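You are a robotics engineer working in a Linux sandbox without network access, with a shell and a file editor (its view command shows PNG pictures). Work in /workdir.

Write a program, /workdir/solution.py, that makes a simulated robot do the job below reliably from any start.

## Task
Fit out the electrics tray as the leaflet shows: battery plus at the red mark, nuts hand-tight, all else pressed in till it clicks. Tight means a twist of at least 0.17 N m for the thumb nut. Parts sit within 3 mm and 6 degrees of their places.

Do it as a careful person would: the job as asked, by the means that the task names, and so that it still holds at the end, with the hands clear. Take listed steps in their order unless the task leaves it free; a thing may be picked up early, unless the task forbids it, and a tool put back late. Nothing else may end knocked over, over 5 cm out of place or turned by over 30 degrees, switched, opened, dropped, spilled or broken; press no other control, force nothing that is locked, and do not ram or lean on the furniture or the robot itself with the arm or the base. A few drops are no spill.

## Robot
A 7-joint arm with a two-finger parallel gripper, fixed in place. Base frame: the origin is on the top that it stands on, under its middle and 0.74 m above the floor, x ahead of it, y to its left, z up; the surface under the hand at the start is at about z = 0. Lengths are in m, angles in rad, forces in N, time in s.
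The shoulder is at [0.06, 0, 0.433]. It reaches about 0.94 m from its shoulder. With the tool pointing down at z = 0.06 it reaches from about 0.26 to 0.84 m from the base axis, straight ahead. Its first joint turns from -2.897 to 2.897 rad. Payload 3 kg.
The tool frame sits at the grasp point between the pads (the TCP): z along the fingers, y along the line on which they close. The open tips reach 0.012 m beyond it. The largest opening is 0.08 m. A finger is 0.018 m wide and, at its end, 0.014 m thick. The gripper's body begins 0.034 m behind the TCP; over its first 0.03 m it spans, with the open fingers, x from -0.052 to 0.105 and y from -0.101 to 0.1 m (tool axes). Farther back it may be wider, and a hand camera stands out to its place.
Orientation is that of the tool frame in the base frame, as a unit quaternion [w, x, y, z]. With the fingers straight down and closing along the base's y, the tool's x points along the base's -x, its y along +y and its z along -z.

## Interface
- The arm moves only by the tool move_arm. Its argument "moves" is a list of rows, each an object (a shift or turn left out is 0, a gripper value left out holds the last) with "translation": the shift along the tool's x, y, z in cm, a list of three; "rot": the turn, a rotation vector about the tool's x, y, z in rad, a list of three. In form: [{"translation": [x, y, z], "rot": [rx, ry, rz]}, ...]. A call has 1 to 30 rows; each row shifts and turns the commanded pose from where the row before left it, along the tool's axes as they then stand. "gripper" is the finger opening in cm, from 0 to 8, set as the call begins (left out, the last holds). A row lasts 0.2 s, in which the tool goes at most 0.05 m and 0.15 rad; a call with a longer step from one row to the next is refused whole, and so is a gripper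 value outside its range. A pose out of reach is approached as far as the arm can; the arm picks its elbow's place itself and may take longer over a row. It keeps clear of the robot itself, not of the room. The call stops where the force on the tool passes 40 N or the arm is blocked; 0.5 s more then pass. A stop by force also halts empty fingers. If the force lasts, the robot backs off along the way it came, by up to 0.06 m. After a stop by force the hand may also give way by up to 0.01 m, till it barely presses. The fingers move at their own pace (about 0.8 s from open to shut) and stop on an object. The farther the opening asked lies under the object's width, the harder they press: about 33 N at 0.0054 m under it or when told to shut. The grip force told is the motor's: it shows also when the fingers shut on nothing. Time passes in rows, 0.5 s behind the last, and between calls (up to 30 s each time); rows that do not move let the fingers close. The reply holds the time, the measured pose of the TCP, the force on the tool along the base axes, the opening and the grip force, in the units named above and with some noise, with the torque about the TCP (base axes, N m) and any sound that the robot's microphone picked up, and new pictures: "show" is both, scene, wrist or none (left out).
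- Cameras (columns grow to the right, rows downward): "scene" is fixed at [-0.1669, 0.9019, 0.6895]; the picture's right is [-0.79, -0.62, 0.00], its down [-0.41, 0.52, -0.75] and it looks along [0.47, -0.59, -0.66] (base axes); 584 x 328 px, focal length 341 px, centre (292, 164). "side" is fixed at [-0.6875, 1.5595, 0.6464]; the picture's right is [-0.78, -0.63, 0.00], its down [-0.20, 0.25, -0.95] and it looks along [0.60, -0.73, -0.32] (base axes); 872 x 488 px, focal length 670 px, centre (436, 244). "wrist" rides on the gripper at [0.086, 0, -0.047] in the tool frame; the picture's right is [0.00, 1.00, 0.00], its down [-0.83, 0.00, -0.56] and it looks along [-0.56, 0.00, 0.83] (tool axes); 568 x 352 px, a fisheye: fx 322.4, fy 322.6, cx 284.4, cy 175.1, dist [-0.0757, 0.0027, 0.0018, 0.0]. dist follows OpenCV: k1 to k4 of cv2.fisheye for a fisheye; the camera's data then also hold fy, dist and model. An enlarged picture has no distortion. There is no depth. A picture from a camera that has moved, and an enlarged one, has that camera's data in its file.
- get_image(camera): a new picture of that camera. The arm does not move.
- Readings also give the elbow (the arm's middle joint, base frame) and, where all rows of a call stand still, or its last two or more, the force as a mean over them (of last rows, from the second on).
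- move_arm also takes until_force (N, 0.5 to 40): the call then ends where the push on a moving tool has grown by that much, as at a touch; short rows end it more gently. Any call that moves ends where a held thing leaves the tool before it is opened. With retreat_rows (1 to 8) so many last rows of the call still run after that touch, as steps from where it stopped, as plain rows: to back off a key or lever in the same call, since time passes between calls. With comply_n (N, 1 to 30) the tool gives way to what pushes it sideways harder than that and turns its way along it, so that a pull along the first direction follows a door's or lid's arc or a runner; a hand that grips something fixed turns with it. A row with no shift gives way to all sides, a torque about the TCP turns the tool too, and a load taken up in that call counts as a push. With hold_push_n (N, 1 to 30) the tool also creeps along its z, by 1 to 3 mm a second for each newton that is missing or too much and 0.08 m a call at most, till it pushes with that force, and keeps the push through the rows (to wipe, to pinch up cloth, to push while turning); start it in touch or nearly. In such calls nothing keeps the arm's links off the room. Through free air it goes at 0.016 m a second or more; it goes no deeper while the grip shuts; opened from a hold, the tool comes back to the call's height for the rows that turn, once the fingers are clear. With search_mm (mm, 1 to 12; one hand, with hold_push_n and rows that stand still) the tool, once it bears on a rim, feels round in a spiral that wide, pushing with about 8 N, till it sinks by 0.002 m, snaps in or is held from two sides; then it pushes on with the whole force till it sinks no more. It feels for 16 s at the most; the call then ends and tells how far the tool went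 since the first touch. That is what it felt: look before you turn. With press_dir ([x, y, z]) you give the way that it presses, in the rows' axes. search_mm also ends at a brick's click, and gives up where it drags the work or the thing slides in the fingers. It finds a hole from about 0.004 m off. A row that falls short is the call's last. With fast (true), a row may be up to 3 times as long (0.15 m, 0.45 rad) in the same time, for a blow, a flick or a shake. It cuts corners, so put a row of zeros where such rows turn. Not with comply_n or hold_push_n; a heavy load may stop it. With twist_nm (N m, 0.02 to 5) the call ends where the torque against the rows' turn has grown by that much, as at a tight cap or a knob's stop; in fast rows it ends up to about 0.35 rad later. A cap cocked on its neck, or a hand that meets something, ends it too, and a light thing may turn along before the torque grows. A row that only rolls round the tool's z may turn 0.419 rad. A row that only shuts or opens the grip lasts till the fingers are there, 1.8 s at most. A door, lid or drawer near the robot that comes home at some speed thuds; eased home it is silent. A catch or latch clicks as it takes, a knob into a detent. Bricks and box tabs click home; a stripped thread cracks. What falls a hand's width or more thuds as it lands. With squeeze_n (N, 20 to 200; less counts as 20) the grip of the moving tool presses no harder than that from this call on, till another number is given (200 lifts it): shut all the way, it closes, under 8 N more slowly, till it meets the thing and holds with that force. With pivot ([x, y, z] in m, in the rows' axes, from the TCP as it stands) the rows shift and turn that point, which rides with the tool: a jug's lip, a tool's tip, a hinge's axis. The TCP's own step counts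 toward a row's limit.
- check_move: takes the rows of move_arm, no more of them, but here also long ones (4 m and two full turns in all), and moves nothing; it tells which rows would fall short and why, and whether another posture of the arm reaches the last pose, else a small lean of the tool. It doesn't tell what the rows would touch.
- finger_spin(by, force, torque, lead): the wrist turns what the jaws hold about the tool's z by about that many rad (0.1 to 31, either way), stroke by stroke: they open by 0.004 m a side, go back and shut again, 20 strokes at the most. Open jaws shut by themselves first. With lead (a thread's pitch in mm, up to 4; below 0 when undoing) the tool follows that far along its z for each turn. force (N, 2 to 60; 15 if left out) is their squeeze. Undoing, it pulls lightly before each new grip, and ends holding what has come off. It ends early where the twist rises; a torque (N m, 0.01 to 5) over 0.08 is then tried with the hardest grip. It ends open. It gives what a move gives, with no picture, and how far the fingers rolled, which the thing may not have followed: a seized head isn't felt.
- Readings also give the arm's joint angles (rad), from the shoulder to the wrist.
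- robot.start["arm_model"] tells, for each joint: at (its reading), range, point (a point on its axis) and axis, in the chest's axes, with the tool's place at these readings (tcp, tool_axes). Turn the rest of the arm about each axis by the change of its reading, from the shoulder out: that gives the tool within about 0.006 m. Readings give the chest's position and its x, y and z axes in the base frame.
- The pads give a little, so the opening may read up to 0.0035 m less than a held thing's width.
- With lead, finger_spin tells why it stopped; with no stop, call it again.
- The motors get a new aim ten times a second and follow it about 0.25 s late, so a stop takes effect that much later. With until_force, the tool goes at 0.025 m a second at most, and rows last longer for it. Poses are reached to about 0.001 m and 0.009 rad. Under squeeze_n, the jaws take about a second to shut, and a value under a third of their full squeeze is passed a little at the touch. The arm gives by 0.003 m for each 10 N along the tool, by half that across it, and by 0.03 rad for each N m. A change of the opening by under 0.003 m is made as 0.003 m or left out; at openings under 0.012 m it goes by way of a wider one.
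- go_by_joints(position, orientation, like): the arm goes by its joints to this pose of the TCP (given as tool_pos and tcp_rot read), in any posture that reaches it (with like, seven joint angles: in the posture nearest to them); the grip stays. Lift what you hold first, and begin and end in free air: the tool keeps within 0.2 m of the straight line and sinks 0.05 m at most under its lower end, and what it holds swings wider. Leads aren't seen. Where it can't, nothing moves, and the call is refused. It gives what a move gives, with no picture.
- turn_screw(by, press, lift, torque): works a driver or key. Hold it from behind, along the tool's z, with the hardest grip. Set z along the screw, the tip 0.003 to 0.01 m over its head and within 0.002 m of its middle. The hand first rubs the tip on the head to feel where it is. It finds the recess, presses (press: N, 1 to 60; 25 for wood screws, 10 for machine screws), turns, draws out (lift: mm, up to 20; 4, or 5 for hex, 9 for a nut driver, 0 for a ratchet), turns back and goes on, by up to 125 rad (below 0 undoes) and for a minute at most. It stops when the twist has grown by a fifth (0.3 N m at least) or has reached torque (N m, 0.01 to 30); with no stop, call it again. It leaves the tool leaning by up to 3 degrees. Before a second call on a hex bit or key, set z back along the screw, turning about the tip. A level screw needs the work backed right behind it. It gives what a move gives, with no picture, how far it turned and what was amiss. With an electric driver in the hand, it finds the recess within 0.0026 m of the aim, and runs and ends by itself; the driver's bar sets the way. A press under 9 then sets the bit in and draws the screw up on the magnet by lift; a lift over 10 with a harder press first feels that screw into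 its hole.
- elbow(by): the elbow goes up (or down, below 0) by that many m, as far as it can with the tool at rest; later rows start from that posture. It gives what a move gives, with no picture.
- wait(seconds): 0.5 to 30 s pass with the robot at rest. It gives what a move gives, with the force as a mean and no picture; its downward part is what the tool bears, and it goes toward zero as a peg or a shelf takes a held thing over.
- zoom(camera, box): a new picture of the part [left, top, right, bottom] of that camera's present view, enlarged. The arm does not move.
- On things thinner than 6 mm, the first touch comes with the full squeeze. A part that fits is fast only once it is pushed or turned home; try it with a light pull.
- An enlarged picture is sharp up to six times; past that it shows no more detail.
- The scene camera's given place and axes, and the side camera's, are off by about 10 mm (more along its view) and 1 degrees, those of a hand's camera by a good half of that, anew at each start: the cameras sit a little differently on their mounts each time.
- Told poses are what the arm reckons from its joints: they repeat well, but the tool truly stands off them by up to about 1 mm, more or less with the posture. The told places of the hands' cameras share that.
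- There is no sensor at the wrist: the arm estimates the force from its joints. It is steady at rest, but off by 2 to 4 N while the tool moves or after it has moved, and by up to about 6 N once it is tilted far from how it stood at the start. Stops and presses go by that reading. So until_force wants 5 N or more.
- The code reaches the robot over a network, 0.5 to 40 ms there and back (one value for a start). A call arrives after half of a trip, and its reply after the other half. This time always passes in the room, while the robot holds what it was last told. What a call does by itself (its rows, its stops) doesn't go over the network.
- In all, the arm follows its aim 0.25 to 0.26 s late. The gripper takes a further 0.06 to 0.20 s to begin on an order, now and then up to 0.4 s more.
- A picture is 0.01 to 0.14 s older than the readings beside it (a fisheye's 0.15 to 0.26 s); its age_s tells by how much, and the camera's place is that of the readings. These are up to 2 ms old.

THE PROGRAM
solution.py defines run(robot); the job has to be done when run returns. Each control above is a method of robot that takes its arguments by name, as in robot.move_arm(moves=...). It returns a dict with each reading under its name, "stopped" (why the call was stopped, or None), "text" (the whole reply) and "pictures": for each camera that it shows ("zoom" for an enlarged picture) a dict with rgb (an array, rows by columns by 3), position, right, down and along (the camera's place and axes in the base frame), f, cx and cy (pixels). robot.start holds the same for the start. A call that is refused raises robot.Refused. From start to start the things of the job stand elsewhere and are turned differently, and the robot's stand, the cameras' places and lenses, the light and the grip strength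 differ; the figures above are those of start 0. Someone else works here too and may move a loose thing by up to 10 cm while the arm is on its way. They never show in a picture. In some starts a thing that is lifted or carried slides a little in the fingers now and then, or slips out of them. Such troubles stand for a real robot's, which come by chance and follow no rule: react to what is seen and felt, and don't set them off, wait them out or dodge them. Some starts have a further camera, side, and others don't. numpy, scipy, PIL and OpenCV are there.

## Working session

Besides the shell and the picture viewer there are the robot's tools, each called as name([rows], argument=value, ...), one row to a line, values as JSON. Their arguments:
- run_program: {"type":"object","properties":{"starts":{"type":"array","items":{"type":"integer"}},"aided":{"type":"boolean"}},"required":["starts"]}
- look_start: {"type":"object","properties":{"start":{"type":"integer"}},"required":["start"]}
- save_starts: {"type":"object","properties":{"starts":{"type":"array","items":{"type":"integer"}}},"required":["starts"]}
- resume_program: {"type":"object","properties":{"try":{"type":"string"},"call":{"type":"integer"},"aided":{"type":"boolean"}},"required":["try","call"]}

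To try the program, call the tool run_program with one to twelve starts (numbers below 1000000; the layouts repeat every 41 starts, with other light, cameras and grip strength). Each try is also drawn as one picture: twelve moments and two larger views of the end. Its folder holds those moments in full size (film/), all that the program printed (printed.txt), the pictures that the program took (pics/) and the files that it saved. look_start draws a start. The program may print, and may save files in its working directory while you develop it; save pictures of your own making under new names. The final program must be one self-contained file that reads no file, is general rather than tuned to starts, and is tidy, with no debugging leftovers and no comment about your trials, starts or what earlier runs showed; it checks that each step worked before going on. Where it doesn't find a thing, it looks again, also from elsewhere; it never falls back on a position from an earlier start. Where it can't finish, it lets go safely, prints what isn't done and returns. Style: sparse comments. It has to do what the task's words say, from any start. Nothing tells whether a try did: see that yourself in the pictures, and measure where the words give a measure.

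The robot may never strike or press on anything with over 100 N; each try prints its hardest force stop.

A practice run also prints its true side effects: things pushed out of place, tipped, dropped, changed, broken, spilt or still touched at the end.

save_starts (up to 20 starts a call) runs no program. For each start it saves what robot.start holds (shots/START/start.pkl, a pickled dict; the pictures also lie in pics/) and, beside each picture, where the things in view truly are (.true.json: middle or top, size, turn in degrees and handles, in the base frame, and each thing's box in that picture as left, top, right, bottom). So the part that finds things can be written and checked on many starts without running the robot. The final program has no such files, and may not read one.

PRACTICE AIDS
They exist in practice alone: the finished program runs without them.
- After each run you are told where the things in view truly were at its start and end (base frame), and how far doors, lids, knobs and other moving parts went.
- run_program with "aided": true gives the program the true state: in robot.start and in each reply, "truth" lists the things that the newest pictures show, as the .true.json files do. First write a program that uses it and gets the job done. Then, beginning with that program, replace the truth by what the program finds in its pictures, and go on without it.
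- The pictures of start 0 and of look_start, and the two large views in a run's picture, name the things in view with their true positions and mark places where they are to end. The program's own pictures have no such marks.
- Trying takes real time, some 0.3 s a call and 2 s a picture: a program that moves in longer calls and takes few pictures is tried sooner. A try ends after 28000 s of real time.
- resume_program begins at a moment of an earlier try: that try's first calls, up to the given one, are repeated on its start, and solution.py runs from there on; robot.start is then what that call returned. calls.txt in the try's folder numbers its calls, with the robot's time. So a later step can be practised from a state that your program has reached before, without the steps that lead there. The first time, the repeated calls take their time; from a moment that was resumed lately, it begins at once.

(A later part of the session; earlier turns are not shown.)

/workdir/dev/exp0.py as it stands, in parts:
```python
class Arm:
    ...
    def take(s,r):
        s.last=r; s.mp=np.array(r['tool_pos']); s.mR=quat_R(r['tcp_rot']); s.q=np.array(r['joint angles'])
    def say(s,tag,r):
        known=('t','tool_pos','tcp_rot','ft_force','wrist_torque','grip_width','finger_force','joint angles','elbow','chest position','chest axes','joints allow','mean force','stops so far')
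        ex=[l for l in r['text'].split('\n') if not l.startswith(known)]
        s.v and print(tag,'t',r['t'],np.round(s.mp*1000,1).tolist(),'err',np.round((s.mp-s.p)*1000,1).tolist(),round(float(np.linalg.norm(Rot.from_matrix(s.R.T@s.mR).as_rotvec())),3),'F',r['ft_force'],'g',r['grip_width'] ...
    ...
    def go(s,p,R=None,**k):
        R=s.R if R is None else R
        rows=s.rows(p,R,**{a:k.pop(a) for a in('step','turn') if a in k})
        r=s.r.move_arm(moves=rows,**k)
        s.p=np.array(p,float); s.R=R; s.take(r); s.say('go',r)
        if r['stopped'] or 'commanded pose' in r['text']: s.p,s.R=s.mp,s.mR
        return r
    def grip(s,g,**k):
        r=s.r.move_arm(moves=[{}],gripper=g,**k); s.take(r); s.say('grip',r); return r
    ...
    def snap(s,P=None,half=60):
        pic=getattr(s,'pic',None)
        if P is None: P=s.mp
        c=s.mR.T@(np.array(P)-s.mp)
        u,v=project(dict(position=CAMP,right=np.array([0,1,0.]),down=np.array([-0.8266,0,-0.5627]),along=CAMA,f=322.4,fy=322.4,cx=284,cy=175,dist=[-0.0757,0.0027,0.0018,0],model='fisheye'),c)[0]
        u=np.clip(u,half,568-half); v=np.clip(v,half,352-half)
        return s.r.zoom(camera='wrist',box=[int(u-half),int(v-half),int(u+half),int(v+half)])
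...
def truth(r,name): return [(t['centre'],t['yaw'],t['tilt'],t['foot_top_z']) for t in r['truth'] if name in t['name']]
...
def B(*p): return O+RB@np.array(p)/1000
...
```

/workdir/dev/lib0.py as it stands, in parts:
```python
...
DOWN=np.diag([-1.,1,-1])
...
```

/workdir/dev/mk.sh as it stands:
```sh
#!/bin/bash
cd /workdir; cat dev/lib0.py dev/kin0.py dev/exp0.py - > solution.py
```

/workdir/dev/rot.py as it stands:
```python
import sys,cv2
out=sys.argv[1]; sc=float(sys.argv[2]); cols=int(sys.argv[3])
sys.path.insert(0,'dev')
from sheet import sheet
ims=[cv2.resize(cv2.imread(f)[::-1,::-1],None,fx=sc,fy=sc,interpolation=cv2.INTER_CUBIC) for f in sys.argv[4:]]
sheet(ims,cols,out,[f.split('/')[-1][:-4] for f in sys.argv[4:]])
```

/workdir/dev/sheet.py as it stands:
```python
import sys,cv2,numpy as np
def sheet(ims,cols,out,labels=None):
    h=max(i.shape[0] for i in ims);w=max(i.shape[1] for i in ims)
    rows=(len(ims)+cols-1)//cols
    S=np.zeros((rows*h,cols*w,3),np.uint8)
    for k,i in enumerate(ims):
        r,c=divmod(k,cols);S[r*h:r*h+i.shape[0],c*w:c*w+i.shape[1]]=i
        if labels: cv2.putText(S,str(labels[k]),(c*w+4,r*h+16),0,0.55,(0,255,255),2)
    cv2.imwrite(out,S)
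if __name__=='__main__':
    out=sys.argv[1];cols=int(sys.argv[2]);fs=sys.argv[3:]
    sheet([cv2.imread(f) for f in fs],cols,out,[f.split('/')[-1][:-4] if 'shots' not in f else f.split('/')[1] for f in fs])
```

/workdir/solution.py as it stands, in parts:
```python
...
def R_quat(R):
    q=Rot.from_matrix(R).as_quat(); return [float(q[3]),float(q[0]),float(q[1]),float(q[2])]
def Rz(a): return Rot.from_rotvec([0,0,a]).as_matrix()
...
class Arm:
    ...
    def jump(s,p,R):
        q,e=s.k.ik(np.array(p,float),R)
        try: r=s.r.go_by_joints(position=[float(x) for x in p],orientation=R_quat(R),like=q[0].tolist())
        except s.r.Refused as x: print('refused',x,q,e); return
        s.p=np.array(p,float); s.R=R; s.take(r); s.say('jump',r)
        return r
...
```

```bash
cd /workdir; head -22 runs/017_start3/printed.txt; ls runs/017_start3/pics | grep png | tr '\n' ' '; python3 dev/rot.py viz/a.png 0.55 4 $(ls runs/017_start3/pics/*zoom.png | tail -12)
```

```text
[([0.236, 0.449, 0.06], 90.0, 4, [0.05, 0.07])] [0.2361 0.4472 0.0749]
go t 55.9 [236.6, 447.9, 56.8] err [0.7, 1.2, 1.8] 0.003 F [0.3, -0.2, 5.3] g 0.0181 32.9 
grip t 57.6 [236.6, 447.8, 57.3] err [0.7, 1.1, 2.3] 0.0 F [0.1, 2.1, 1.2] g 0.0281 0.2 
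[([0.238, 0.458, 0.037], 90.0, 78, [0.033, 0.042])] [0.2363 0.4471 0.0752]
go t 60.2 [236.7, 447.2, 61.4] err [0.8, 0.5, 0.4] 0.0 F [1.3, 1.7, 1.0] g 0.0 24.9 
go t 61.0 [236.6, 447.5, 58.3] err [0.7, 0.8, 0.3] 0.003 F [-1.2, 1.7, 2.2] g 0.0 25.6 
go t 61.7 [236.5, 447.5, 57.3] err [0.6, 0.8, 0.3] 0.003 F [-0.6, 0.7, 1.7] g 0.0 24.3 
go t 62.4 [236.8, 447.7, 56.1] err [0.9, 1.0, 0.1] 0.003 F [-0.7, 0.7, 1.7] g 0.0 24.4 
go t 63.1 [236.8, 447.4, 55.5] err [0.9, 0.7, 0.5] 0.003 F [-1.3, 1.7, 0.9] g 0.0 25.4 
go t 63.8 [236.7, 447.6, 54.3] err [0.8, 0.9, 0.3] 0.003 F [-1.4, 2.1, 1.4] g 0.0 25.2 
go t 64.5 [236.8, 447.5, 53.1] err [0.9, 0.8, 0.1] 0.003 F [-1.1, 1.5, 0.2] g 0.0 24.7 
go t 65.2 [236.9, 447.8, 52.2] err [1.0, 1.1, 0.2] 0.003 F [-0.2, 1.0, 0.5] g 0.0 24.9 
[([0.238, 0.458, 0.037], 90.0, 78, [0.033, 0.042])] [0.2363 0.4469 0.075 ] 18.310741186141968
grip t 73.0 [395.0, 644.4, 85.1] err [1.0, 0.7, 0.1] 0.002 F [-0.1, -0.3, 1.0] g 0.0379 32.4 
go t 74.4 [394.8, 644.1, 229.9] err [0.8, 0.4, -0.1] 0.0 F [-0.9, 2.0, -2.9] g 0.0379 32.8 
[([0.394, 0.645, 0.201], -90.0, 0, [0.154, 0.248])] [0.3948 0.6441 0.2299]
[([0.342, 0.425, 0.106], -90.0, 0, [0.059, 0.153])] [0.3424 0.4245 0.1358]
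go t 79.4 [342.4, 424.5, 125.5] err [0.0, 0.8, 0.5] 0.003 F [0.7, -0.5, -1.6] g 0.0379 33.4 
go t 81.0 [342.5, 424.6, 120.3] err [0.1, 0.9, 0.3] 0.003 F [-1.3, 0.9, -3.5] g 0.0379 32.9 
go t 82.1 [342.7, 424.1, 110.1] err [0.3, 0.4, 0.1] 0.001 F [-0.8, 1.1, -4.5] g 0.0379 33.2 
go t 83.1 [343.8, 424.0, 105.4] err [1.4, 0.3, 0.4] 0.003 F [-0.8, 1.5, -3.6] g 0.0379 33.2 
go t 83.8 [343.8, 424.0, 102.8] err [1.4, 0.3, -0.2] 0.0 F [-0.7, 1.0, -2.5] g 0.0379 32.6 
060_zoom.png 067_zoom.png 072_zoom.png 084_zoom.png 093_zoom.png 096_zoom.png 112_zoom.png 117_zoom.png 122_zoom.png 125_zoom.png 140_zoom.png 
```

View /workdir/viz/a.png

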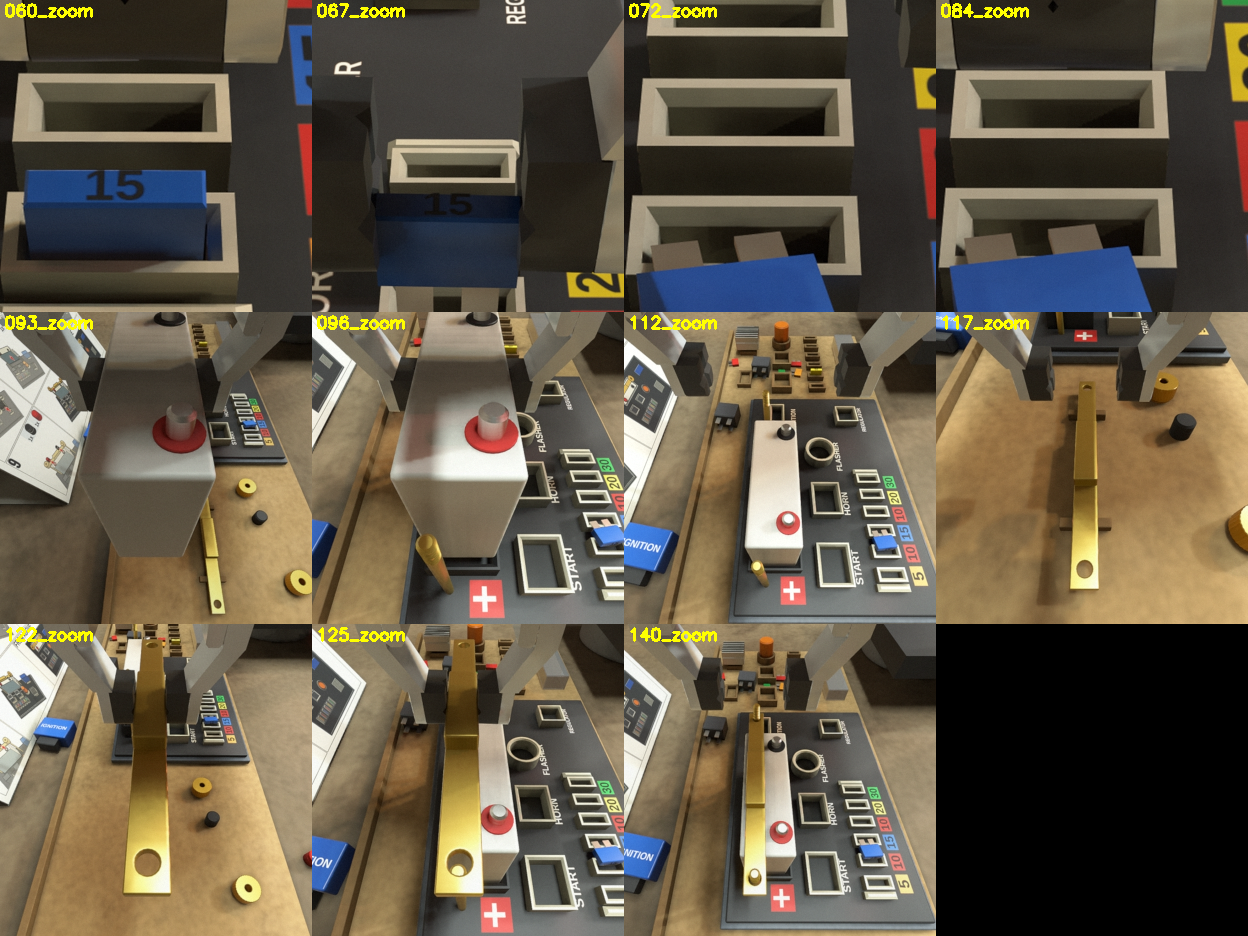

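```bash
cd /workdir
tail -1 runs/017_start3/calls.txt; dev/mk.sh <<'EOF'
import time
def run(robot):
    t0=time.time()
    A=Arm(robot); A.v=False
    R=RB@DOWN
    H=np.array([0.2599,0.5697,0])
    A.grip(3.6);A.go(H+[0,0,0.2]);A.go(H+[0,0,0.06]);A.snap(H+[0,0,0.017],half=50);A.go(H+[0,0,0.027],step=0.01);A.v=True;A.grip(0);A.v=False;A.go(H+[0,0,0.2]);z=A.snap(half=70);print(truth(z,'nut'),A.mp)
    A.go(B(-115,67,200));A.go(B(-115,67,156));z=A.snap(half=90);print(truth(z,'nut'),A.mp);A.v=True
    for h in [151,149,147,145,143,141,139,137,135,133]:
        r=A.go(B(-115,67,h),step=0.004)
        if r['ft_force'][2]>6: break
    z=A.snap(half=90);print(truth(z,'nut'),A.mp)
    for i in range(5):
        r=robot.finger_spin(by=12.5,lead=1.0,torque=0.25); A.take(r); A.p,A.R=A.mp,A.mR; A.say('spin',r); print(r['text'][-420:])
        z=A.snap(half=90);print(truth(z,'nut'),A.mp,time.time()-t0)
        if r['stopped']: break
EOF
```

```text
118 111.3 s zoom
```

resume_program(try="017_start3", call=118, aided=true)

```text
start 3: the program ran to its end; ended at 298 s after 29 calls; force stops 0; side effects: none; picture: runs/018_start3/film.png
truly, at the start (base frame, m): scooter battery middle [0.395, 0.645, 0.056], turned -90.0 degrees; hold-down bar middle [0.325, 0.645, 0.022], turned -90.0 degrees; five amp fuse middle [0.308, 0.155, 0.012], turned -11.0 degrees; ten amp fuse middle [0.307, 0.126, 0.012], turned -97.0 degrees; fifteen amp fuse middle [0.388, 0.024, 0.012], turned -83.0 degrees; ten amp fuse middle [0.426, 0.125, 0.012], turned 14.0 degrees; twenty amp fuse middle [0.275, 0.169, 0.018], turned -90.0 degrees; thirty amp fuse middle [0.332, 0.159, 0.012], turned 176.0 degrees; thumb nut middle [0.23, 0.694, 0.017], turned 175.0 degrees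; thumb nut middle [0.261, 0.571, 0.017], turned -142.0 degrees; terminal cap middle [0.142, 0.66, 0.008], turned 25.0 degrees; terminal cap middle [0.253, 0.616, 0.017], turned 60.0 degrees; square relay middle [0.417, 0.278, 0.021], turned -8.0 degrees; square relay middle [0.372, 0.157, 0.021], turned -6.0 degrees; ignition unit middle [0.482, 0.467, 0.012], turned -11.0 degrees; finned regulator middle [0.4, 0.08, 0.028], turned -90.0 degrees
truly, at the end (base frame, m): scooter battery middle [0.344, 0.425, 0.072], turned -90.0 degrees; hold-down bar middle [0.353, 0.426, 0.122], turned -90.0 degrees; five amp fuse middle [0.308, 0.155, 0.012], turned -14.0 degrees; ten amp fuse middle [0.307, 0.126, 0.012], turned -99.0 degrees; fifteen amp fuse middle [0.24, 0.457, 0.037], turned 90.0 degrees; ten amp fuse middle [0.426, 0.125, 0.012], turned 12.0 degrees; twenty amp fuse middle [0.275, 0.169, 0.018], turned -90.0 degrees; thumb nut middle [0.23, 0.694, 0.017], turned 175.0 degrees; thumb nut middle [0.352, 0.495, 0.121], turned 74.0 degrees; terminal cap middle [0.142, 0.66, 0.008], turned 25.0 degrees; terminal cap middle [0.253, 0.616, 0.017], turned 60.0 degrees; square relay middle [0.417, 0.278, 0.021], turned -8.0 degrees; square relay middle [0.372, 0.157, 0.021], turned -6.0 degrees; ignition unit middle [0.482, 0.467, 0.012], turned -11.0 degrees; finned regulator middle [0.4, 0.08, 0.028], turned -90.0 degrees; round flasher middle [0.335, 0.06, 0.03], turned -90.0 degrees
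 2.094, -0.199, 0.468, -0.466]
elbow: [0.2081, 0.1951, 0.649]
chest position: [-0.0001, -0.0001, 0.433]
chest axes: [[1.0, 0.0, 0.0], [0.0, 1.0, 0.0], [0.0, 0.0, 1.0]]
fingers rolled: 12.497
strokes: 5
[([0.23, 0.694, 0.017], 175.0, 0, [0.009, 0.024]), ([0.352, 0.495, 0.125], -141.0, 0, [0.118, 0.133])] [0.3521 0.4944 0.1352] 73.96289134025574
spin t 218.9 [352.1, 494.4, 133.5] err [0.0, 0.0, 0.0] 0.0 F [-1.3, 1.0, 0.0] g 0.0381 0.0 ['fingers rolled: 12.497', 'strokes: 6']
4944, 0.1335]
tcp_rot: [-0.004, 0.753, -0.658, 0.003]
ft_force: [-1.3, 1.0, 0.0]
mean force: [-1.34, 1.01, 0.05]
wrist_torque: [-0.21, 0.02, 0.08]
grip_width: 0.0381
finger_force: 0.0
joint angles: [0.757, 0.611, 0.257, 2.093, -0.344, 0.469, -0.428]
elbow: [0.2251, 0.1849, 0.646]
chest position: [-0.0001, -0.0001, 0.433]
chest axes: [[1.0, 0.0, 0.0], [0.0, 1.0, 0.0], [0.0, 0.0, 1.0]]
fingers rolled: 12.497
strokes: 6
[([0.23, 0.694, 0.017], 175.0, 0, [0.009, 0.024]), ([0.352, 0.495, 0.123], -138.0, 0, [0.116, 0.131])] [0.3521 0.4944 0.1335] 134.3704845905304
spin t 269.7 [352.1, 494.7, 131.3] err [0.0, 0.0, 0.0] 0.0 F [-1.1, 0.7, 1.3] g 0.0382 0.0 ['fingers rolled: 12.497', 'strokes: 6']
4947, 0.1313]
tcp_rot: [-0.012, 0.771, -0.637, 0.006]
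ft_force: [-1.1, 0.7, 1.3]
mean force: [-1.01, 0.7, 1.36]
wrist_torque: [-0.08, -0.02, -0.06]
grip_width: 0.0382
finger_force: 0.0
joint angles: [0.702, 0.625, 0.307, 2.094, -0.443, 0.461, -0.408]
elbow: [0.234, 0.1799, 0.643]
chest position: [-0.0001, -0.0001, 0.433]
chest axes: [[1.0, 0.0, 0.0], [0.0, 1.0, 0.0], [0.0, 0.0, 1.0]]
fingers rolled: 12.497
strokes: 6
[([0.23, 0.694, 0.017], 175.0, 0, [0.009, 0.024]), ([0.352, 0.495, 0.121], -136.0, 0, [0.114, 0.129])] [0.3521 0.4947 0.1313] 203.29404520988464
spin t 298.1 [352.1, 494.6, 130.9] err [0.0, 0.0, 0.0] 0.0 F [-0.5, 2.3, 0.1] g 0.0382 0.1 ['fingers rolled: 4.311', 'strokes: 4', 'stopped: the twist at the wrist rose to the torque asked for']
rce: [-0.5, 2.3, 0.1]
mean force: [-0.48, 2.29, 0.21]
wrist_torque: [-0.21, 0.01, -0.12]
grip_width: 0.0382
finger_force: 0.1
joint angles: [1.037, 0.593, 0.002, 2.11, -0.061, 0.421, 0.564]
elbow: [0.1849, 0.211, 0.6488]
chest position: [-0.0001, -0.0001, 0.433]
chest axes: [[1.0, 0.0, 0.0], [0.0, 1.0, 0.0], [0.0, 0.0, 1.0]]
fingers rolled: 4.311
strokes: 4
stopped: the twist at the wrist rose to the torque asked for
[([0.23, 0.694, 0.017], 175.0, 0, [0.009, 0.024]), ([0.352, 0.495, 0.121], 74.0, 0, [0.114, 0.129])] [0.3521 0.4946 0.1309] 237.70560550689697
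```

```bash
cd /workdir; grep -E '^(go|grip|spin|\[)' runs/018_start3/printed.txt | head -16| cut -c1-200; python3 dev/rot.py viz/a.png 0.55 4 $(ls runs/018_start3/pics/*zoom.png | tail -9 | sed 6d)
```

```text
grip t 117.5 [261.4, 569.9, 27.1] err [1.5, 0.2, 0.1] 0.006 F [-0.6, 1.2, 1.6] g 0.024 33.1 
[([0.23, 0.694, 0.017], 175.0, 0, [0.009, 0.024]), ([0.261, 0.571, 0.189], -142.0, 0, [0.181, 0.196])] [0.2611 0.5699 0.1993]
[([0.23, 0.694, 0.017], 175.0, 0, [0.009, 0.024]), ([0.352, 0.495, 0.145], -142.0, 0, [0.138, 0.153])] [0.3521 0.4937 0.156 ]
go t 121.8 [351.7, 493.9, 150.5] err [0.8, 0.2, -0.5] 0.006 F [0.1, 1.0, 1.9] g 0.024 32.7 
go t 122.5 [352.0, 493.8, 148.9] err [1.1, 0.1, -0.1] 0.006 F [1.2, 0.5, 2.4] g 0.024 32.7 
go t 123.2 [352.0, 494.0, 146.6] err [1.1, 0.3, -0.4] 0.006 F [-0.4, 0.5, 1.8] g 0.024 32.9 
go t 123.9 [351.9, 494.0, 145.1] err [1.0, 0.3, 0.1] 0.006 F [0.5, 1.2, 0.6] g 0.024 32.8 
go t 124.6 [352.5, 494.0, 142.8] err [1.6, 0.3, -0.2] 0.006 F [-0.4, 0.9, 1.5] g 0.024 32.9 
go t 125.3 [352.3, 493.6, 140.4] err [1.4, -0.1, -0.6] 0.006 F [-0.8, 2.0, 0.5] g 0.024 33.8 
go t 126.1 [352.0, 493.8, 138.2] err [1.1, 0.1, -0.8] 0.005 F [-0.4, 1.1, 3.2] g 0.0241 32.7 
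go t 126.8 [351.9, 493.9, 138.1] err [1.0, 0.2, 1.1] 0.006 F [-1.0, 1.2, 2.1] g 0.024 33.2 
go t 127.5 [352.0, 493.9, 138.1] err [1.1, 0.2, 3.1] 0.004 F [-1.9, -0.8, 7.0] g 0.024 33.3 
[([0.23, 0.694, 0.017], 175.0, 0, [0.009, 0.024]), ([0.352, 0.495, 0.127], -143.0, 0, [0.12, 0.135])] [0.352  0.4939 0.1381]
spin t 168.2 [352.1, 494.4, 135.2] err [0.0, 0.0, 0.0] 0.0 F [-0.1, 1.3, 0.2] g 0.0382 0.1 ['fingers rolled: 12.497', 'strokes: 5']
grip_width: 0.0382
[([0.23, 0.694, 0.017], 175.0, 0, [0.009, 0.024]), ([0.352, 0.495, 0.125], -141.0, 0, [0.118, 0.133])] [0.3521 0.4944 0.1352] 73.96289134025574
```

View /workdir/viz/a.png

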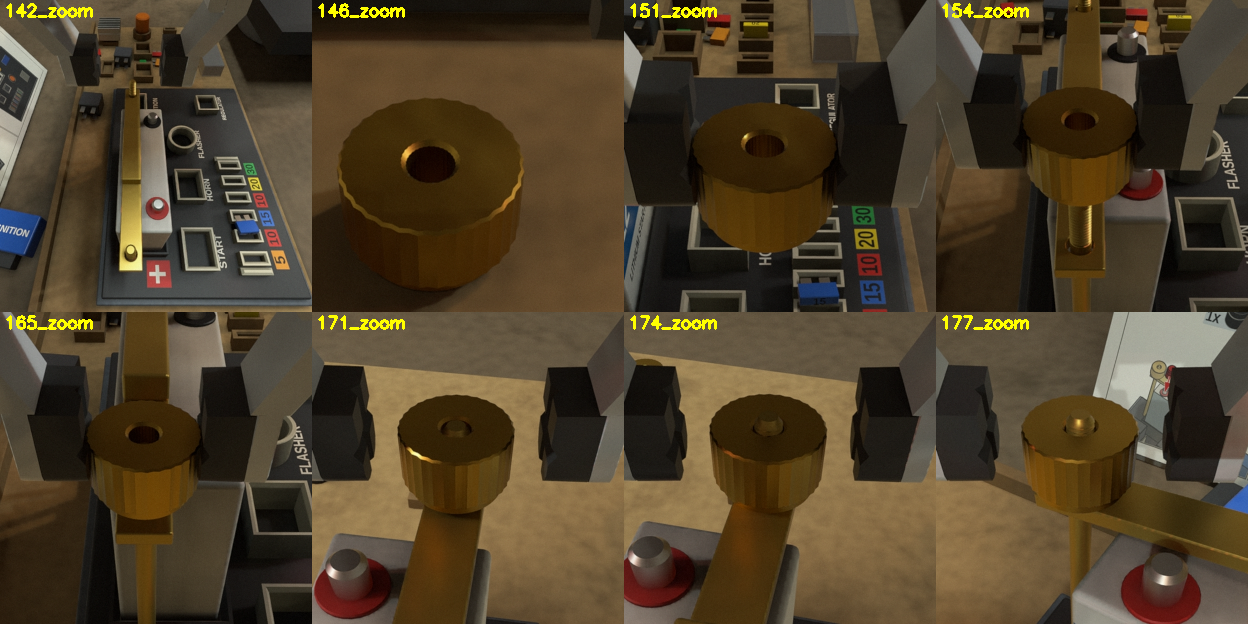

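```bash
cd /workdir
sed -n 1,60p dev/ba.py; cat dev/meas.py | head -40; dev/mk.sh <<'EOF'
import time,os
def run(robot):
    t0=time.time()
    A=Arm(robot); A.v=False
    for i in range(3):
        robot.wait(seconds=5)
    t1=time.time()
    for i in range(4): robot.get_image(camera='wrist')
    t2=time.time()
    for i in range(4): A.snap()
    print(round(t0%1000),round(t1-t0),round(t2-t1),round(time.time()-t2),os.cpu_count())
EOF
```

```text
from util import *
from scipy.optimize import least_squares
from scipy.sparse import lil_matrix
import pickle
P='runs/011_start3/pics/'
groups=[['004','005'],['010','011'],['015','016'],['021','022'],['027','028'],['033','034'],['039','040'],['044','045'],['050','051','052'],['057','058']]
pics=[];gid=[]
for g,fs in enumerate(groups):
    for f in fs: pics.append(loadpic(P+f+'_zoom')); gid.append(g)
org=(0.32,0.4);yaw=-np.pi/2;B=(-0.25,0.42,-0.16,0.16);res=0.0004;Z=0.014
sift=cv2.SIFT_create(contrastThreshold=0.012)
F=[]
for p in pics:
    im=ortho(p,org,yaw,*B,Z,res); g=cv2.cvtColor(im,cv2.COLOR_BGR2GRAY)
    m=cv2.erode((g>0).astype(np.uint8),np.ones((15,15)))
    k,d=sift.detectAndCompute(g,m)
    xy=np.array([q.pt for q in k])-0.25
    W=np.c_[B[0]+xy[:,0]*res,B[3]-xy[:,1]*res,np.full(len(xy),Z)]@Rz(yaw).T+[*org,0]
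    F.append((xy,d,project(p,W),np.array([q.size for q in k])))
par={}
def find(a):
    while par.setdefault(a,a)!=a: a=par[a]
    return a
for i in range(len(pics)):
    for j in range(i):
        if gid[i]==gid[j]: continue
        mask=(np.linalg.norm(F[i][0][:,None]-F[j][0][None],axis=2)<50).astype(np.uint8)
        for m in cv2.BFMatcher().knnMatch(F[i][1],F[j][1],k=2,mask=mask):
            if len(m)==2 and m[0].distance<0.55*m[1].distance and m[0].distance<170 and F[i][3][m[0].queryIdx]<12: par[find((i,m[0].queryIdx))]=find((j,m[0].trainIdx))
tr={}
for a in par: tr.setdefault(find(a),[]).append(a)
tr=[t for t in tr.values() if len({gid[i] for i,_ in t})>=3 and len({i for i,_ in t})==len(t)]
print(len(tr),'tracks')
obs=np.array([(n,i,*F[i][2][k]) for n,t in enumerate(tr) for i,k in t])
def cams(x):
    out=[]
    for p,g in zip(pics,gid):
        R=np.c_[p['right'],p['down'],p['along']]; R=Rot.from_matrix(R).as_matrix()
        e=x[7+6*g:13+6*g]
        out.append((p['position']+R@x[:3]+e[:3],Rot.from_rotvec(e[3:]).as_matrix()@R@Rot.from_rotvec(x[3:6]).as_matrix(),p['f']*(1+x[6]),p['cx'],p['cy']))
    return out
def tri(C):
    X=np.zeros((len(tr),3));A=np.zeros((len(tr),3,3));b=np.zeros((len(tr),3))
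    pos=np.array([c[0] for c in C])[I];R=np.array([c[1] for c in C])[I];k=np.array([c[2:] for c in C])[I]
    d=np.einsum('nij,nj->ni',R,np.c_[(obs[:,2:4]-k[:,1:])/k[:,:1],np.ones(len(obs))]);d/=np.linalg.norm(d,axis=1)[:,None]
    M=np.eye(3)-d[:,:,None]*d[:,None,:]
    np.add.at(A,N,M);np.add.at(b,N,np.einsum('nij,nj->ni',M,pos))
    X=np.linalg.solve(A+1e-9*np.eye(3),b[...,None])[...,0]
    q=np.einsum('nji,nj->ni',R,X[N]-pos)
    return X,q[:,:2]/q[:,2:]*k[:,:1]+k[:,1:]-obs[:,2:4]
N=obs[:,0].astype(int);I=obs[:,1].astype(int)
def f(x,w):
    r=tri(cams(x))[1]*w[:,None]
    pr=(x[7:].reshape(-1,6)/[3e-4,3e-4,3e-4,1e-3,1e-3,1e-3]).ravel()
    return np.r_[r.ravel(),pr*1.5,x[6]/FS]
FS=1e-2
x=np.zeros(7+6*len(groups));w=np.ones(len(obs))
for it in range(6):
    x=least_squares(f,x,args=(w,),x_scale=1e-3,max_nfev=8).x
    X,r=tri(cams(x));e=np.linalg.norm(r,axis=1);mx=np.zeros(len(tr));np.maximum.at(mx,N,e)
from util import *
import pickle
from scipy.optimize import least_squares
from scipy.ndimage import map_coordinates, gaussian_filter1d
pics=pickle.load(open('dev/pics3.pkl','rb'))
ORG=np.array([0.32,0.4,0]);RB=Rz(-np.pi/2)
def rect(x,n=12):
    cx,cy,w,h,z=x;s=np.linspace(-.35,.35,n);o=np.ones(n)
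    P=np.r_[np.c_[s*w,o*h/2],np.c_[s*w,-o*h/2],np.c_[o*w/2,s*h],np.c_[-o*w/2,s*h]]+[cx,cy]
    Nn=np.repeat([[0,1,0],[0,-1,0],[1,0,0],[-1,0,0]],n,0)
    return np.c_[P,np.full(len(P),z)],Nn
def circ(x,n=48):
    cx,cy,d,z=x;a=np.arange(n)*2*np.pi/n;Nn=np.c_[np.cos(a),np.sin(a),0*a]
    return Nn*d/2+[cx,cy,z],Nn
def fit(fn,x,pics=pics,side='far',Ls=(8,5,3,2),sign=-1,ch=None):
    x=np.array(x,float)/1000
    for L in Ls:
        P,Nn=fn(x);W=P@RB.T+ORG;Nw=Nn@RB.T;T=np.cross(Nw,[0,0,1]);O=[]
        for p in pics:
            uv=project(p,W);t=project(p,W+T*1e-3)-uv;n=np.c_[t[:,1],-t[:,0]];n/=np.linalg.norm(n,axis=1)[:,None]
            n*=np.sign(((project(p,W+Nw*1e-3)-uv)*n).sum(1))[:,None]
            fac=((p['position']-W)*Nw).sum(1)
            ok=(uv>12).all(1)&(uv<556).all(1)&{'far':fac<0,'near':fac>0,'all':fac>-9}[side]
            if not ok.any(): continue
            s=np.arange(-L-2,L+2.01,.25);S=uv[ok,None]+n[ok,None]*s[:,None]-0.5
            g=p['rgb'].astype(float).mean(2) if ch is None else ch(p['rgb'].astype(float))
            pr=gaussian_filter1d(map_coordinates(g,[S[...,1],S[...,0]],order=1),3,axis=1,order=1)[:,8:-8]
            pr=pr*sign if sign else abs(pr)
            k=pr.argmax(1);good=(pr.max(1)>0.4)&(k>0)&(k<pr.shape[1]-1)
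            O.append((p,np.where(ok)[0][good],(uv[ok]+n[ok]*s[8:-8][k][:,None])[good],n[ok][good]))
        f=lambda x:np.concatenate([((project(p,fn(x)[0][i]@RB.T+ORG)-u)*n).sum(1) for p,i,u,n in O if len(i)])
        r=least_squares(f,x,loss='cauchy',f_scale=L/6,x_scale=1e-3);x=r.x
    print(np.round(x*1000,2),len(r.fun),np.round(np.median(abs(r.fun)),2));return x*1000
if __name__=='__main__':
    a=[ortho(pics[f],(0.32,0.4),-np.pi/2,-0.15,0.17,-0.13,0.08,0.025,0.0002) for f in(0,1)]
    im=a[0].copy(); im[:,800:]=a[1][:,800:]
    cv2.imwrite('viz/a.png',grid(im,-0.15,0.17,-0.13,0.08,0.0002))
```

run_program(starts=[3,3,3,3])

```text
start 3: the program ran to its end; ended at 17 s after 11 calls; force stops 0; side effects: none; picture: runs/019_start3/film.png
truly, at the start (base frame, m): scooter battery middle [0.395, 0.645, 0.056], turned -90.0 degrees; hold-down bar middle [0.325, 0.645, 0.022], turned -90.0 degrees; five amp fuse middle [0.308, 0.155, 0.012], turned -11.0 degrees; ten amp fuse middle [0.307, 0.126, 0.012], turned -97.0 degrees; fifteen amp fuse middle [0.388, 0.024, 0.012], turned -83.0 degrees; ten amp fuse middle [0.426, 0.125, 0.012], turned 14.0 degrees; twenty amp fuse middle [0.275, 0.169, 0.018], turned -90.0 degrees; thirty amp fuse middle [0.332, 0.159, 0.012], turned 176.0 degrees; thumb nut middle [0.23, 0.694, 0.017], turned 175.0 degrees; thumb nut middle [0.261, 0.571, 0.017], turned -142.0 degrees; terminal cap middle [0.142, 0.66, 0.008], turned 25.0 degrees; terminal cap middle [0.253, 0.616, 0.017], turned 60.0 degrees; square relay middle [0.417, 0.278, 0.021], turned -8.0 degrees; square relay middle [0.372, 0.157, 0.021], turned -6.0 degrees; ignition unit middle [0.482, 0.467, 0.012], turned -11.0 degrees; finned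 regulator middle [0.4, 0.08, 0.028], turned -90.0 degrees
truly, at the end (base frame, m): scooter battery middle [0.395, 0.645, 0.056], turned -90.0 degrees; hold-down bar middle [0.325, 0.645, 0.022], turned -90.0 degrees; five amp fuse middle [0.308, 0.155, 0.012], turned -11.0 degrees; ten amp fuse middle [0.307, 0.126, 0.012], turned -97.0 degrees; fifteen amp fuse middle [0.388, 0.024, 0.012], turned -83.0 degrees; ten amp fuse middle [0.426, 0.125, 0.012], turned 14.0 degrees; twenty amp fuse middle [0.275, 0.169, 0.018], turned -90.0 degrees; thirty amp fuse middle [0.332, 0.159, 0.012], turned 176.0 degrees; thumb nut middle [0.23, 0.694, 0.017], turned 175.0 degrees; thumb nut middle [0.261, 0.571, 0.017], turned -142.0 degrees; terminal cap middle [0.142, 0.66, 0.008], turned 25.0 degrees; terminal cap middle [0.253, 0.616, 0.017], turned 60.0 degrees; square relay middle [0.417, 0.278, 0.021], turned -8.0 degrees; square relay middle [0.372, 0.157, 0.021], turned -6.0 degrees; ignition unit middle [0.482, 0.467, 0.012], turned -11.0 degrees; finned regulator middle [0.4, 0.08, 0.028], turned -90.0 degrees
481 7 4 3 2
```

run_program(starts=[4,5,6])

```text
start 4: the program ran to its end; ended at 17 s after 11 calls; force stops 0; side effects: none; picture: runs/020_start4/film.png
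truly, at the start (base frame, m): scooter battery middle [0.345, 0.645, 0.056], turned -90.0 degrees; hold-down bar middle [0.275, 0.645, 0.022], turned -90.0 degrees; five amp fuse middle [0.249, 0.087, 0.012], turned 108.0 degrees; ten amp fuse middle [0.252, 0.156, 0.012], turned -165.0 degrees; fifteen amp fuse middle [0.342, 0.123, 0.012], turned -34.0 degrees; ten amp fuse middle [0.251, 0.208, 0.012], turned -144.0 degrees; twenty amp fuse middle [0.161, 0.217, 0.012], turned 102.0 degrees; thirty amp fuse middle [0.239, 0.02, 0.012], turned -105.0 degrees; thumb nut middle [0.186, 0.701, 0.017], turned -30.0 degrees; thumb nut middle [0.229, 0.566, 0.017], turned 19.0 degrees; terminal cap middle [0.227, 0.654, 0.017], turned -166.0 degrees; terminal cap middle [0.168, 0.629, 0.017], turned 160.0 degrees; square relay middle [0.43, 0.301, 0.012], turned 130.0 degrees; square relay middle [0.285, 0.125, 0.028], turned -90.0 degrees; ignition unit middle [0.428, 0.365, 0.012], turned 85.0 degrees; finned regulator middle [0.35, 0.08, 0.028], turned -90.0 degrees
truly, at the end (base frame, m): scooter battery middle [0.345, 0.645, 0.056], turned -90.0 degrees; hold-down bar middle [0.275, 0.645, 0.022], turned -90.0 degrees; five amp fuse middle [0.249, 0.087, 0.012], turned 108.0 degrees; ten amp fuse middle [0.252, 0.156, 0.012], turned -165.0 degrees; fifteen amp fuse middle [0.342, 0.123, 0.012], turned -34.0 degrees; ten amp fuse middle [0.251, 0.208, 0.012], turned -144.0 degrees; twenty amp fuse middle [0.161, 0.217, 0.012], turned 102.0 degrees; thirty amp fuse middle [0.239, 0.02, 0.012], turned -105.0 degrees; thumb nut middle [0.186, 0.701, 0.017], turned -30.0 degrees; thumb nut middle [0.229, 0.566, 0.017], turned 19.0 degrees; terminal cap middle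 [0.227, 0.654, 0.017], turned -166.0 degrees; terminal cap middle [0.168, 0.629, 0.017], turned 160.0 degrees; square relay middle [0.43, 0.301, 0.012], turned 130.0 degrees; square relay middle [0.285, 0.125, 0.028], turned -90.0 degrees; ignition unit middle [0.428, 0.365, 0.012], turned 85.0 degrees; finned regulator middle [0.35, 0.08, 0.028], turned -90.0 degrees
527 7 4 3 2

start 5: the program ran to its end; ended at 17 s after 11 calls; force stops 0; side effects: none; picture: runs/020_start5/film.png
truly, at the start (base frame, m): scooter battery middle [0.395, 0.645, 0.056], turned -90.0 degrees; hold-down bar middle [0.325, 0.645, 0.022], turned -90.0 degrees; five amp fuse middle [0.305, 0.083, 0.012], turned -7.0 degrees; ten amp fuse middle [0.305, 0.122, 0.012], turned -177.0 degrees; fifteen amp fuse middle [0.275, 0.045, 0.018], turned -90.0 degrees; ten amp fuse middle [0.275, 0.138, 0.018], turned -90.0 degrees; twenty amp fuse middle [0.362, 0.083, 0.012], turned -8.0 degrees; thirty amp fuse middle [0.353, 0.012, 0.007], turned -90.0 degrees; thumb nut middle [0.223, 0.726, 0.017], turned 176.0 degrees; thumb nut middle [0.246, 0.604, 0.017], turned 89.0 degrees; terminal cap middle [0.225, 0.807, 0.008], turned -158.0 degrees; terminal cap middle [0.235, 0.561, 0.017], turned -91.0 degrees; square relay middle [0.475, 0.192, 0.012], turned -81.0 degrees; square relay middle [0.335, 0.125, 0.028], turned -90.0 degrees; ignition unit middle [0.4, 0.175, 0.036], turned -90.0 degrees; finned regulator middle [0.4, 0.08, 0.028], turned -90.0 degrees
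truly, at the end (base frame, m): scooter battery middle [0.395, 0.645, 0.056], turned -90.0 degrees; hold-down bar middle [0.325, 0.645, 0.022], turned -90.0 degrees; five amp fuse middle [0.305, 0.083, 0.012], turned -7.0 degrees; ten amp fuse middle [0.305, 0.122, 0.012], turned -177.0 degrees; fifteen amp fuse middle [0.275, 0.045, 0.018], turned -90.0 degrees; ten amp fuse middle [0.275, 0.138, 0.018], turned -90.0 degrees; twenty amp fuse middle [0.362, 0.083, 0.012], turned -8.0 degrees; thirty amp fuse middle [0.353, 0.012, 0.007], turned -90.0 degrees; thumb nut middle [0.223, 0.726, 0.017], turned 176.0 degrees; thumb nut middle [0.246, 0.604, 0.017], turned 89.0 degrees; terminal cap middle [0.225, 0.807, 0.008], turned -158.0 degrees; terminal cap middle [0.235, 0.561, 0.017], turned -91.0 degrees; square relay middle [0.475, 0.192, 0.012], turned -81.0 degrees; square relay middle [0.335, 0.125, 0.028], turned -90.0 degrees; ignition unit middle [0.4, 0.175, 0.036], turned -90.0 degrees; finned regulator middle [0.4, 0.08, 0.028], turned -90.0 degrees
528 9 8 3 2

start 6: the program ran to its end; ended at 17 s after 11 calls; force stops 0; side effects: none; picture: runs/020_start6/film.png
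truly, at the start (base frame, m): scooter battery middle [0.395, 0.445, 0.056], turned -90.0 degrees; hold-down bar middle [0.325, 0.445, 0.022], turned -90.0 degrees; five amp fuse middle [0.409, -0.081, 0.012], turned 75.0 degrees; ten amp fuse middle [0.431, -0.2, 0.003], turned -110.0 degrees; fifteen amp fuse middle [0.386, -0.177, 0.012], turned -81.0 degrees; ten amp fuse middle [0.279, -0.078, 0.019], turned 40.0 degrees; twenty amp fuse middle [0.275, -0.031, 0.018], turned -90.0 degrees; thirty amp fuse middle [0.282, -0.174, 0.012], turned -52.0 degrees; thumb nut middle [0.27, 0.527, 0.017], turned 165.0 degrees; thumb nut middle [0.228, 0.365, 0.017], turned -80.0 degrees; terminal cap middle [0.143, 0.603, 0.008], turned -94.0 degrees; terminal cap middle [0.283, 0.357, 0.017], turned 166.0 degrees; square relay middle [0.411, 0.229, 0.021], turned -106.0 degrees; square relay middle [0.335, -0.075, 0.028], turned -90.0 degrees; ignition unit middle [0.479, -0.033, 0.012], turned 166.0 degrees; finned regulator middle [0.4, -0.12, 0.028], turned -90.0 degrees
truly, at the end (base frame, m): scooter battery middle [0.395, 0.445, 0.056], turned -90.0 degrees; hold-down bar middle [0.325, 0.445, 0.022], turned -90.0 degrees; five amp fuse middle [0.409, -0.081, 0.012], turned 75.0 degrees; ten amp fuse middle [0.431, -0.2, 0.003], turned -110.0 degrees; fifteen amp fuse middle [0.386, -0.177, 0.012], turned -81.0 degrees; ten amp fuse middle [0.279, -0.078, 0.019], turned 40.0 degrees; twenty amp fuse middle [0.275, -0.031, 0.018], turned -90.0 degrees; thirty amp fuse middle [0.282, -0.174, 0.012], turned -52.0 degrees; thumb nut middle [0.27, 0.527, 0.017], turned 165.0 degrees; thumb nut middle [0.228, 0.365, 0.017], turned -80.0 degrees; terminal cap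 middle [0.143, 0.603, 0.008], turned -94.0 degrees; terminal cap middle [0.283, 0.357, 0.017], turned 166.0 degrees; square relay middle [0.411, 0.229, 0.021], turned -106.0 degrees; square relay middle [0.335, -0.075, 0.028], turned -90.0 degrees; ignition unit middle [0.479, -0.033, 0.012], turned 166.0 degrees; finned regulator middle [0.4, -0.12, 0.028], turned -90.0 degrees
529 8 4 3 2
```

```bash
cd /workdir; dev/mk.sh <<'EOF'
import time
def run(robot):
    A=Arm(robot); A.v=False
    def tr(P,name,half=70):
        z=A.snap(P,half=half); t=[t for t in z['truth'] if name in t['name']]
        t=min(t,key=lambda t:np.linalg.norm(np.array(t['centre'])-P)) if t else None
        print('  ',name,t and (t['centre'],t['yaw'],t['tilt'],t['foot_top_z']),np.round(P,4))
    def up(z=0.15): A.go([*A.p[:2],z])
    def to(P,yaw):
        up(); R=RB@Rz(yaw)@DOWN
        if not A.jump([P[0],P[1],0.15],R): A.go([P[0],P[1],0.15],R)
    def press(X,Y,top,name,n=9):
        A.go(B(X,Y,top+35)); tr(B(X,Y,top-5),name); A.grip(0); A.go(B(X,Y,top+12+6),step=0.01); out=[]
        for h in range(n+5):
            r=A.go(B(X,Y,top+12+4-h*1.2)); out.append('%.1f:%.0f%s'%(A.mp[2]*1000-12-top,r['ft_force'][2],'*'+r['text'].split('heard:')[1].split('\n')[0] if 'heard' in r['text'] else ''))
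            if r['ft_force'][2]>25: break
        print('  ',*out); A.go(B(X,Y,top+35)); tr(B(X,Y,top-5),name)
    def job(name,H,w,hh,g,S,y0,y1,stand=None):
        print(name)
        to(B(*H,0),y0); A.grip(w+1.2); z=9+hh+12-g; A.go(B(*H,z+25)); A.go(B(*H,z),step=0.01); A.grip(0)
        if stand:
            to(B(*stand,0),y0); A.go(B(*stand,z+10)); A.go(B(*stand,z+0.3),step=0.003); A.grip(w+1.2); A.go(B(*stand,z+30)); robot.wait(seconds=3); tr(B(*stand,15),name)
            A.go(B(*stand,z),step=0.01); A.grip(0)
        to(B(*S,0),y1); A.go(B(*S,z+16+22)); r=A.go(B(*S,z+16+3.5),step=0.003); print('   F',r['ft_force'],A.mp,'heard' in r['text']); A.grip(w+1.2)
        press(*S,25+hh,name)
    job('fifteen',(335,-10),1.9,19,6,(-68,-48),np.pi,0,stand=(-200,-20+110))
    job('relay',(255,50),2.4,38,14,(-35,4),np.pi,0)
    job('flasher',(320,50),2.8,42,14,(30,4),np.pi,np.pi-1.0)
    job('regul',(300,115),4.2,38,14,(95,-40),np.pi,np.pi/2)
    job('ignition',(205,115),2.3,54,14,(95,58),np.pi,0)
EOF
sed -i 's/stand=(-200,-20+110)/stand=(-175,20)/' solution.py
```

```text
(no output)
```

run_program(starts=[5], aided=true)

```text
start 5: the program crashed; ended at 15 s after 11 calls; force stops 1, the hardest at 42 N; side effects: el fuse is still touched; el tray is still touched; picture: runs/021_start5/film.png
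truly, at the start (base frame, m): scooter battery middle [0.395, 0.645, 0.056], turned -90.0 degrees; hold-down bar middle [0.325, 0.645, 0.022], turned -90.0 degrees; five amp fuse middle [0.305, 0.083, 0.012], turned -7.0 degrees; ten amp fuse middle [0.305, 0.122, 0.012], turned -177.0 degrees; fifteen amp fuse middle [0.275, 0.045, 0.018], turned -90.0 degrees; ten amp fuse middle [0.275, 0.138, 0.018], turned -90.0 degrees; twenty amp fuse middle [0.362, 0.083, 0.012], turned -8.0 degrees; thirty amp fuse middle [0.353, 0.012, 0.007], turned -90.0 degrees; thumb nut middle [0.223, 0.726, 0.017], turned 176.0 degrees; thumb nut middle [0.246, 0.604, 0.017], turned 89.0 degrees; terminal cap middle [0.225, 0.807, 0.008], turned -158.0 degrees; terminal cap middle [0.235, 0.561, 0.017], turned -91.0 degrees; square relay middle [0.475, 0.192, 0.012], turned -81.0 degrees; square relay middle [0.335, 0.125, 0.028], turned -90.0 degrees; ignition unit middle [0.4, 0.175, 0.036], turned -90.0 degrees; finned regulator middle [0.4, 0.08, 0.028], turned -90.0 degrees
truly, at the end (base frame, m): scooter battery middle [0.395, 0.645, 0.056], turned -90.0 degrees; hold-down bar middle [0.325, 0.645, 0.022], turned -90.0 degrees; five amp fuse middle [0.305, 0.083, 0.012], turned -7.0 degrees; ten amp fuse middle [0.305, 0.122, 0.012], turned -177.0 degrees; fifteen amp fuse middle [0.292, 0.363, 0.081], turned -90.0 degrees; ten amp fuse middle [0.275, 0.138, 0.018], turned -90.0 degrees; thumb nut middle [0.223, 0.726, 0.017], turned 176.0 degrees; thumb nut middle [0.246, 0.604, 0.017], turned 89.0 degrees; terminal cap middle [0.225, 0.807, 0.008], turned -158.0 degrees; terminal cap middle [0.235, 0.561, 0.017], turned -91.0 degrees; square relay middle [0.475, 0.192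, 0.012], turned -81.0 degrees; square relay middle [0.335, 0.125, 0.028], turned -90.0 degrees; ignition unit middle [0.4, 0.175, 0.036], turned -90.0 degrees; finned regulator middle [0.4, 0.08, 0.028], turned -90.0 degrees; round flasher middle [0.396, -0.075, 0.014], turned 100.0 degrees; fuse cover middle [0.213, 0.125, 0.021], turned -90.0 degrees
fifteen
refused it found no way there; nothing moved [[ 1.15479898e+00  6.12221952e-01  1.04725834e-03  1.99030497e+00
  -1.17242377e-03  5.39066287e-01 -4.14134142e-01]] 7.599723937928507e-07
Traceback (most recent call last):
  File "solution.py", line 154, in run
    job('fifteen',(335,-10),1.9,19,6,(-68,-48),np.pi,0,stand=(-175,20))
    ~~~^^^^^^^^^^^^^^^^^^^^^^^^^^^^^^^^^^^^^^^^^^^^^^^^^^^^^^^^^^^^^^^^
  File "solution.py", line 150, in job
    to(B(*stand,0),y0); A.go(B(*stand,z+10)); A.go(B(*stand,z+0.3),step=0.003); A.grip(w+1.2); A.go(B(*stand,z+30)); robot.wait(seconds=3); tr(B(*stand,15),name)
                                              ~~~~^^^^^^^^^^^^^^^^^^^^^^^^^^^^
  File "solution.py", line 102, in go
    r=s.r.move_arm(moves=rows,**k)
Refused: the rows must be a list of 1 to 30 entries
```

```bash
cd /workdir; cat runs/021_start5/calls.txt; cp solution.py dev/exp_jobs.py; dev/mk.sh <<'EOF'
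def run(robot):
    A=Arm(robot); print(A.mp,A.q,robot.start['elbow'])
    R=RB@Rz(np.pi)@DOWN
    rows=A.rows(B(-175,20,150),R)
    print(robot.check_move(moves=rows)['text'])
    for P in [B(300,-10,150),B(335,-10,200),B(200,20,150),B(100,20,150),B(-175,20,250)]:
        try: r=robot.go_by_joints(position=P.tolist(),orientation=R_quat(R)); print('ok',P,r['joint angles'])
        except robot.Refused as e: print(P,e)
EOF
```

```text
1 1.1 s move_arm
2 5.1 s go_by_joints
3 6.4 s move_arm
4 7.7 s move_arm
5 8.8 s move_arm
6 9.9 s move_arm
7 11.5 s move_arm
8 13.8 s move_arm
9 14.9 s move_arm
```

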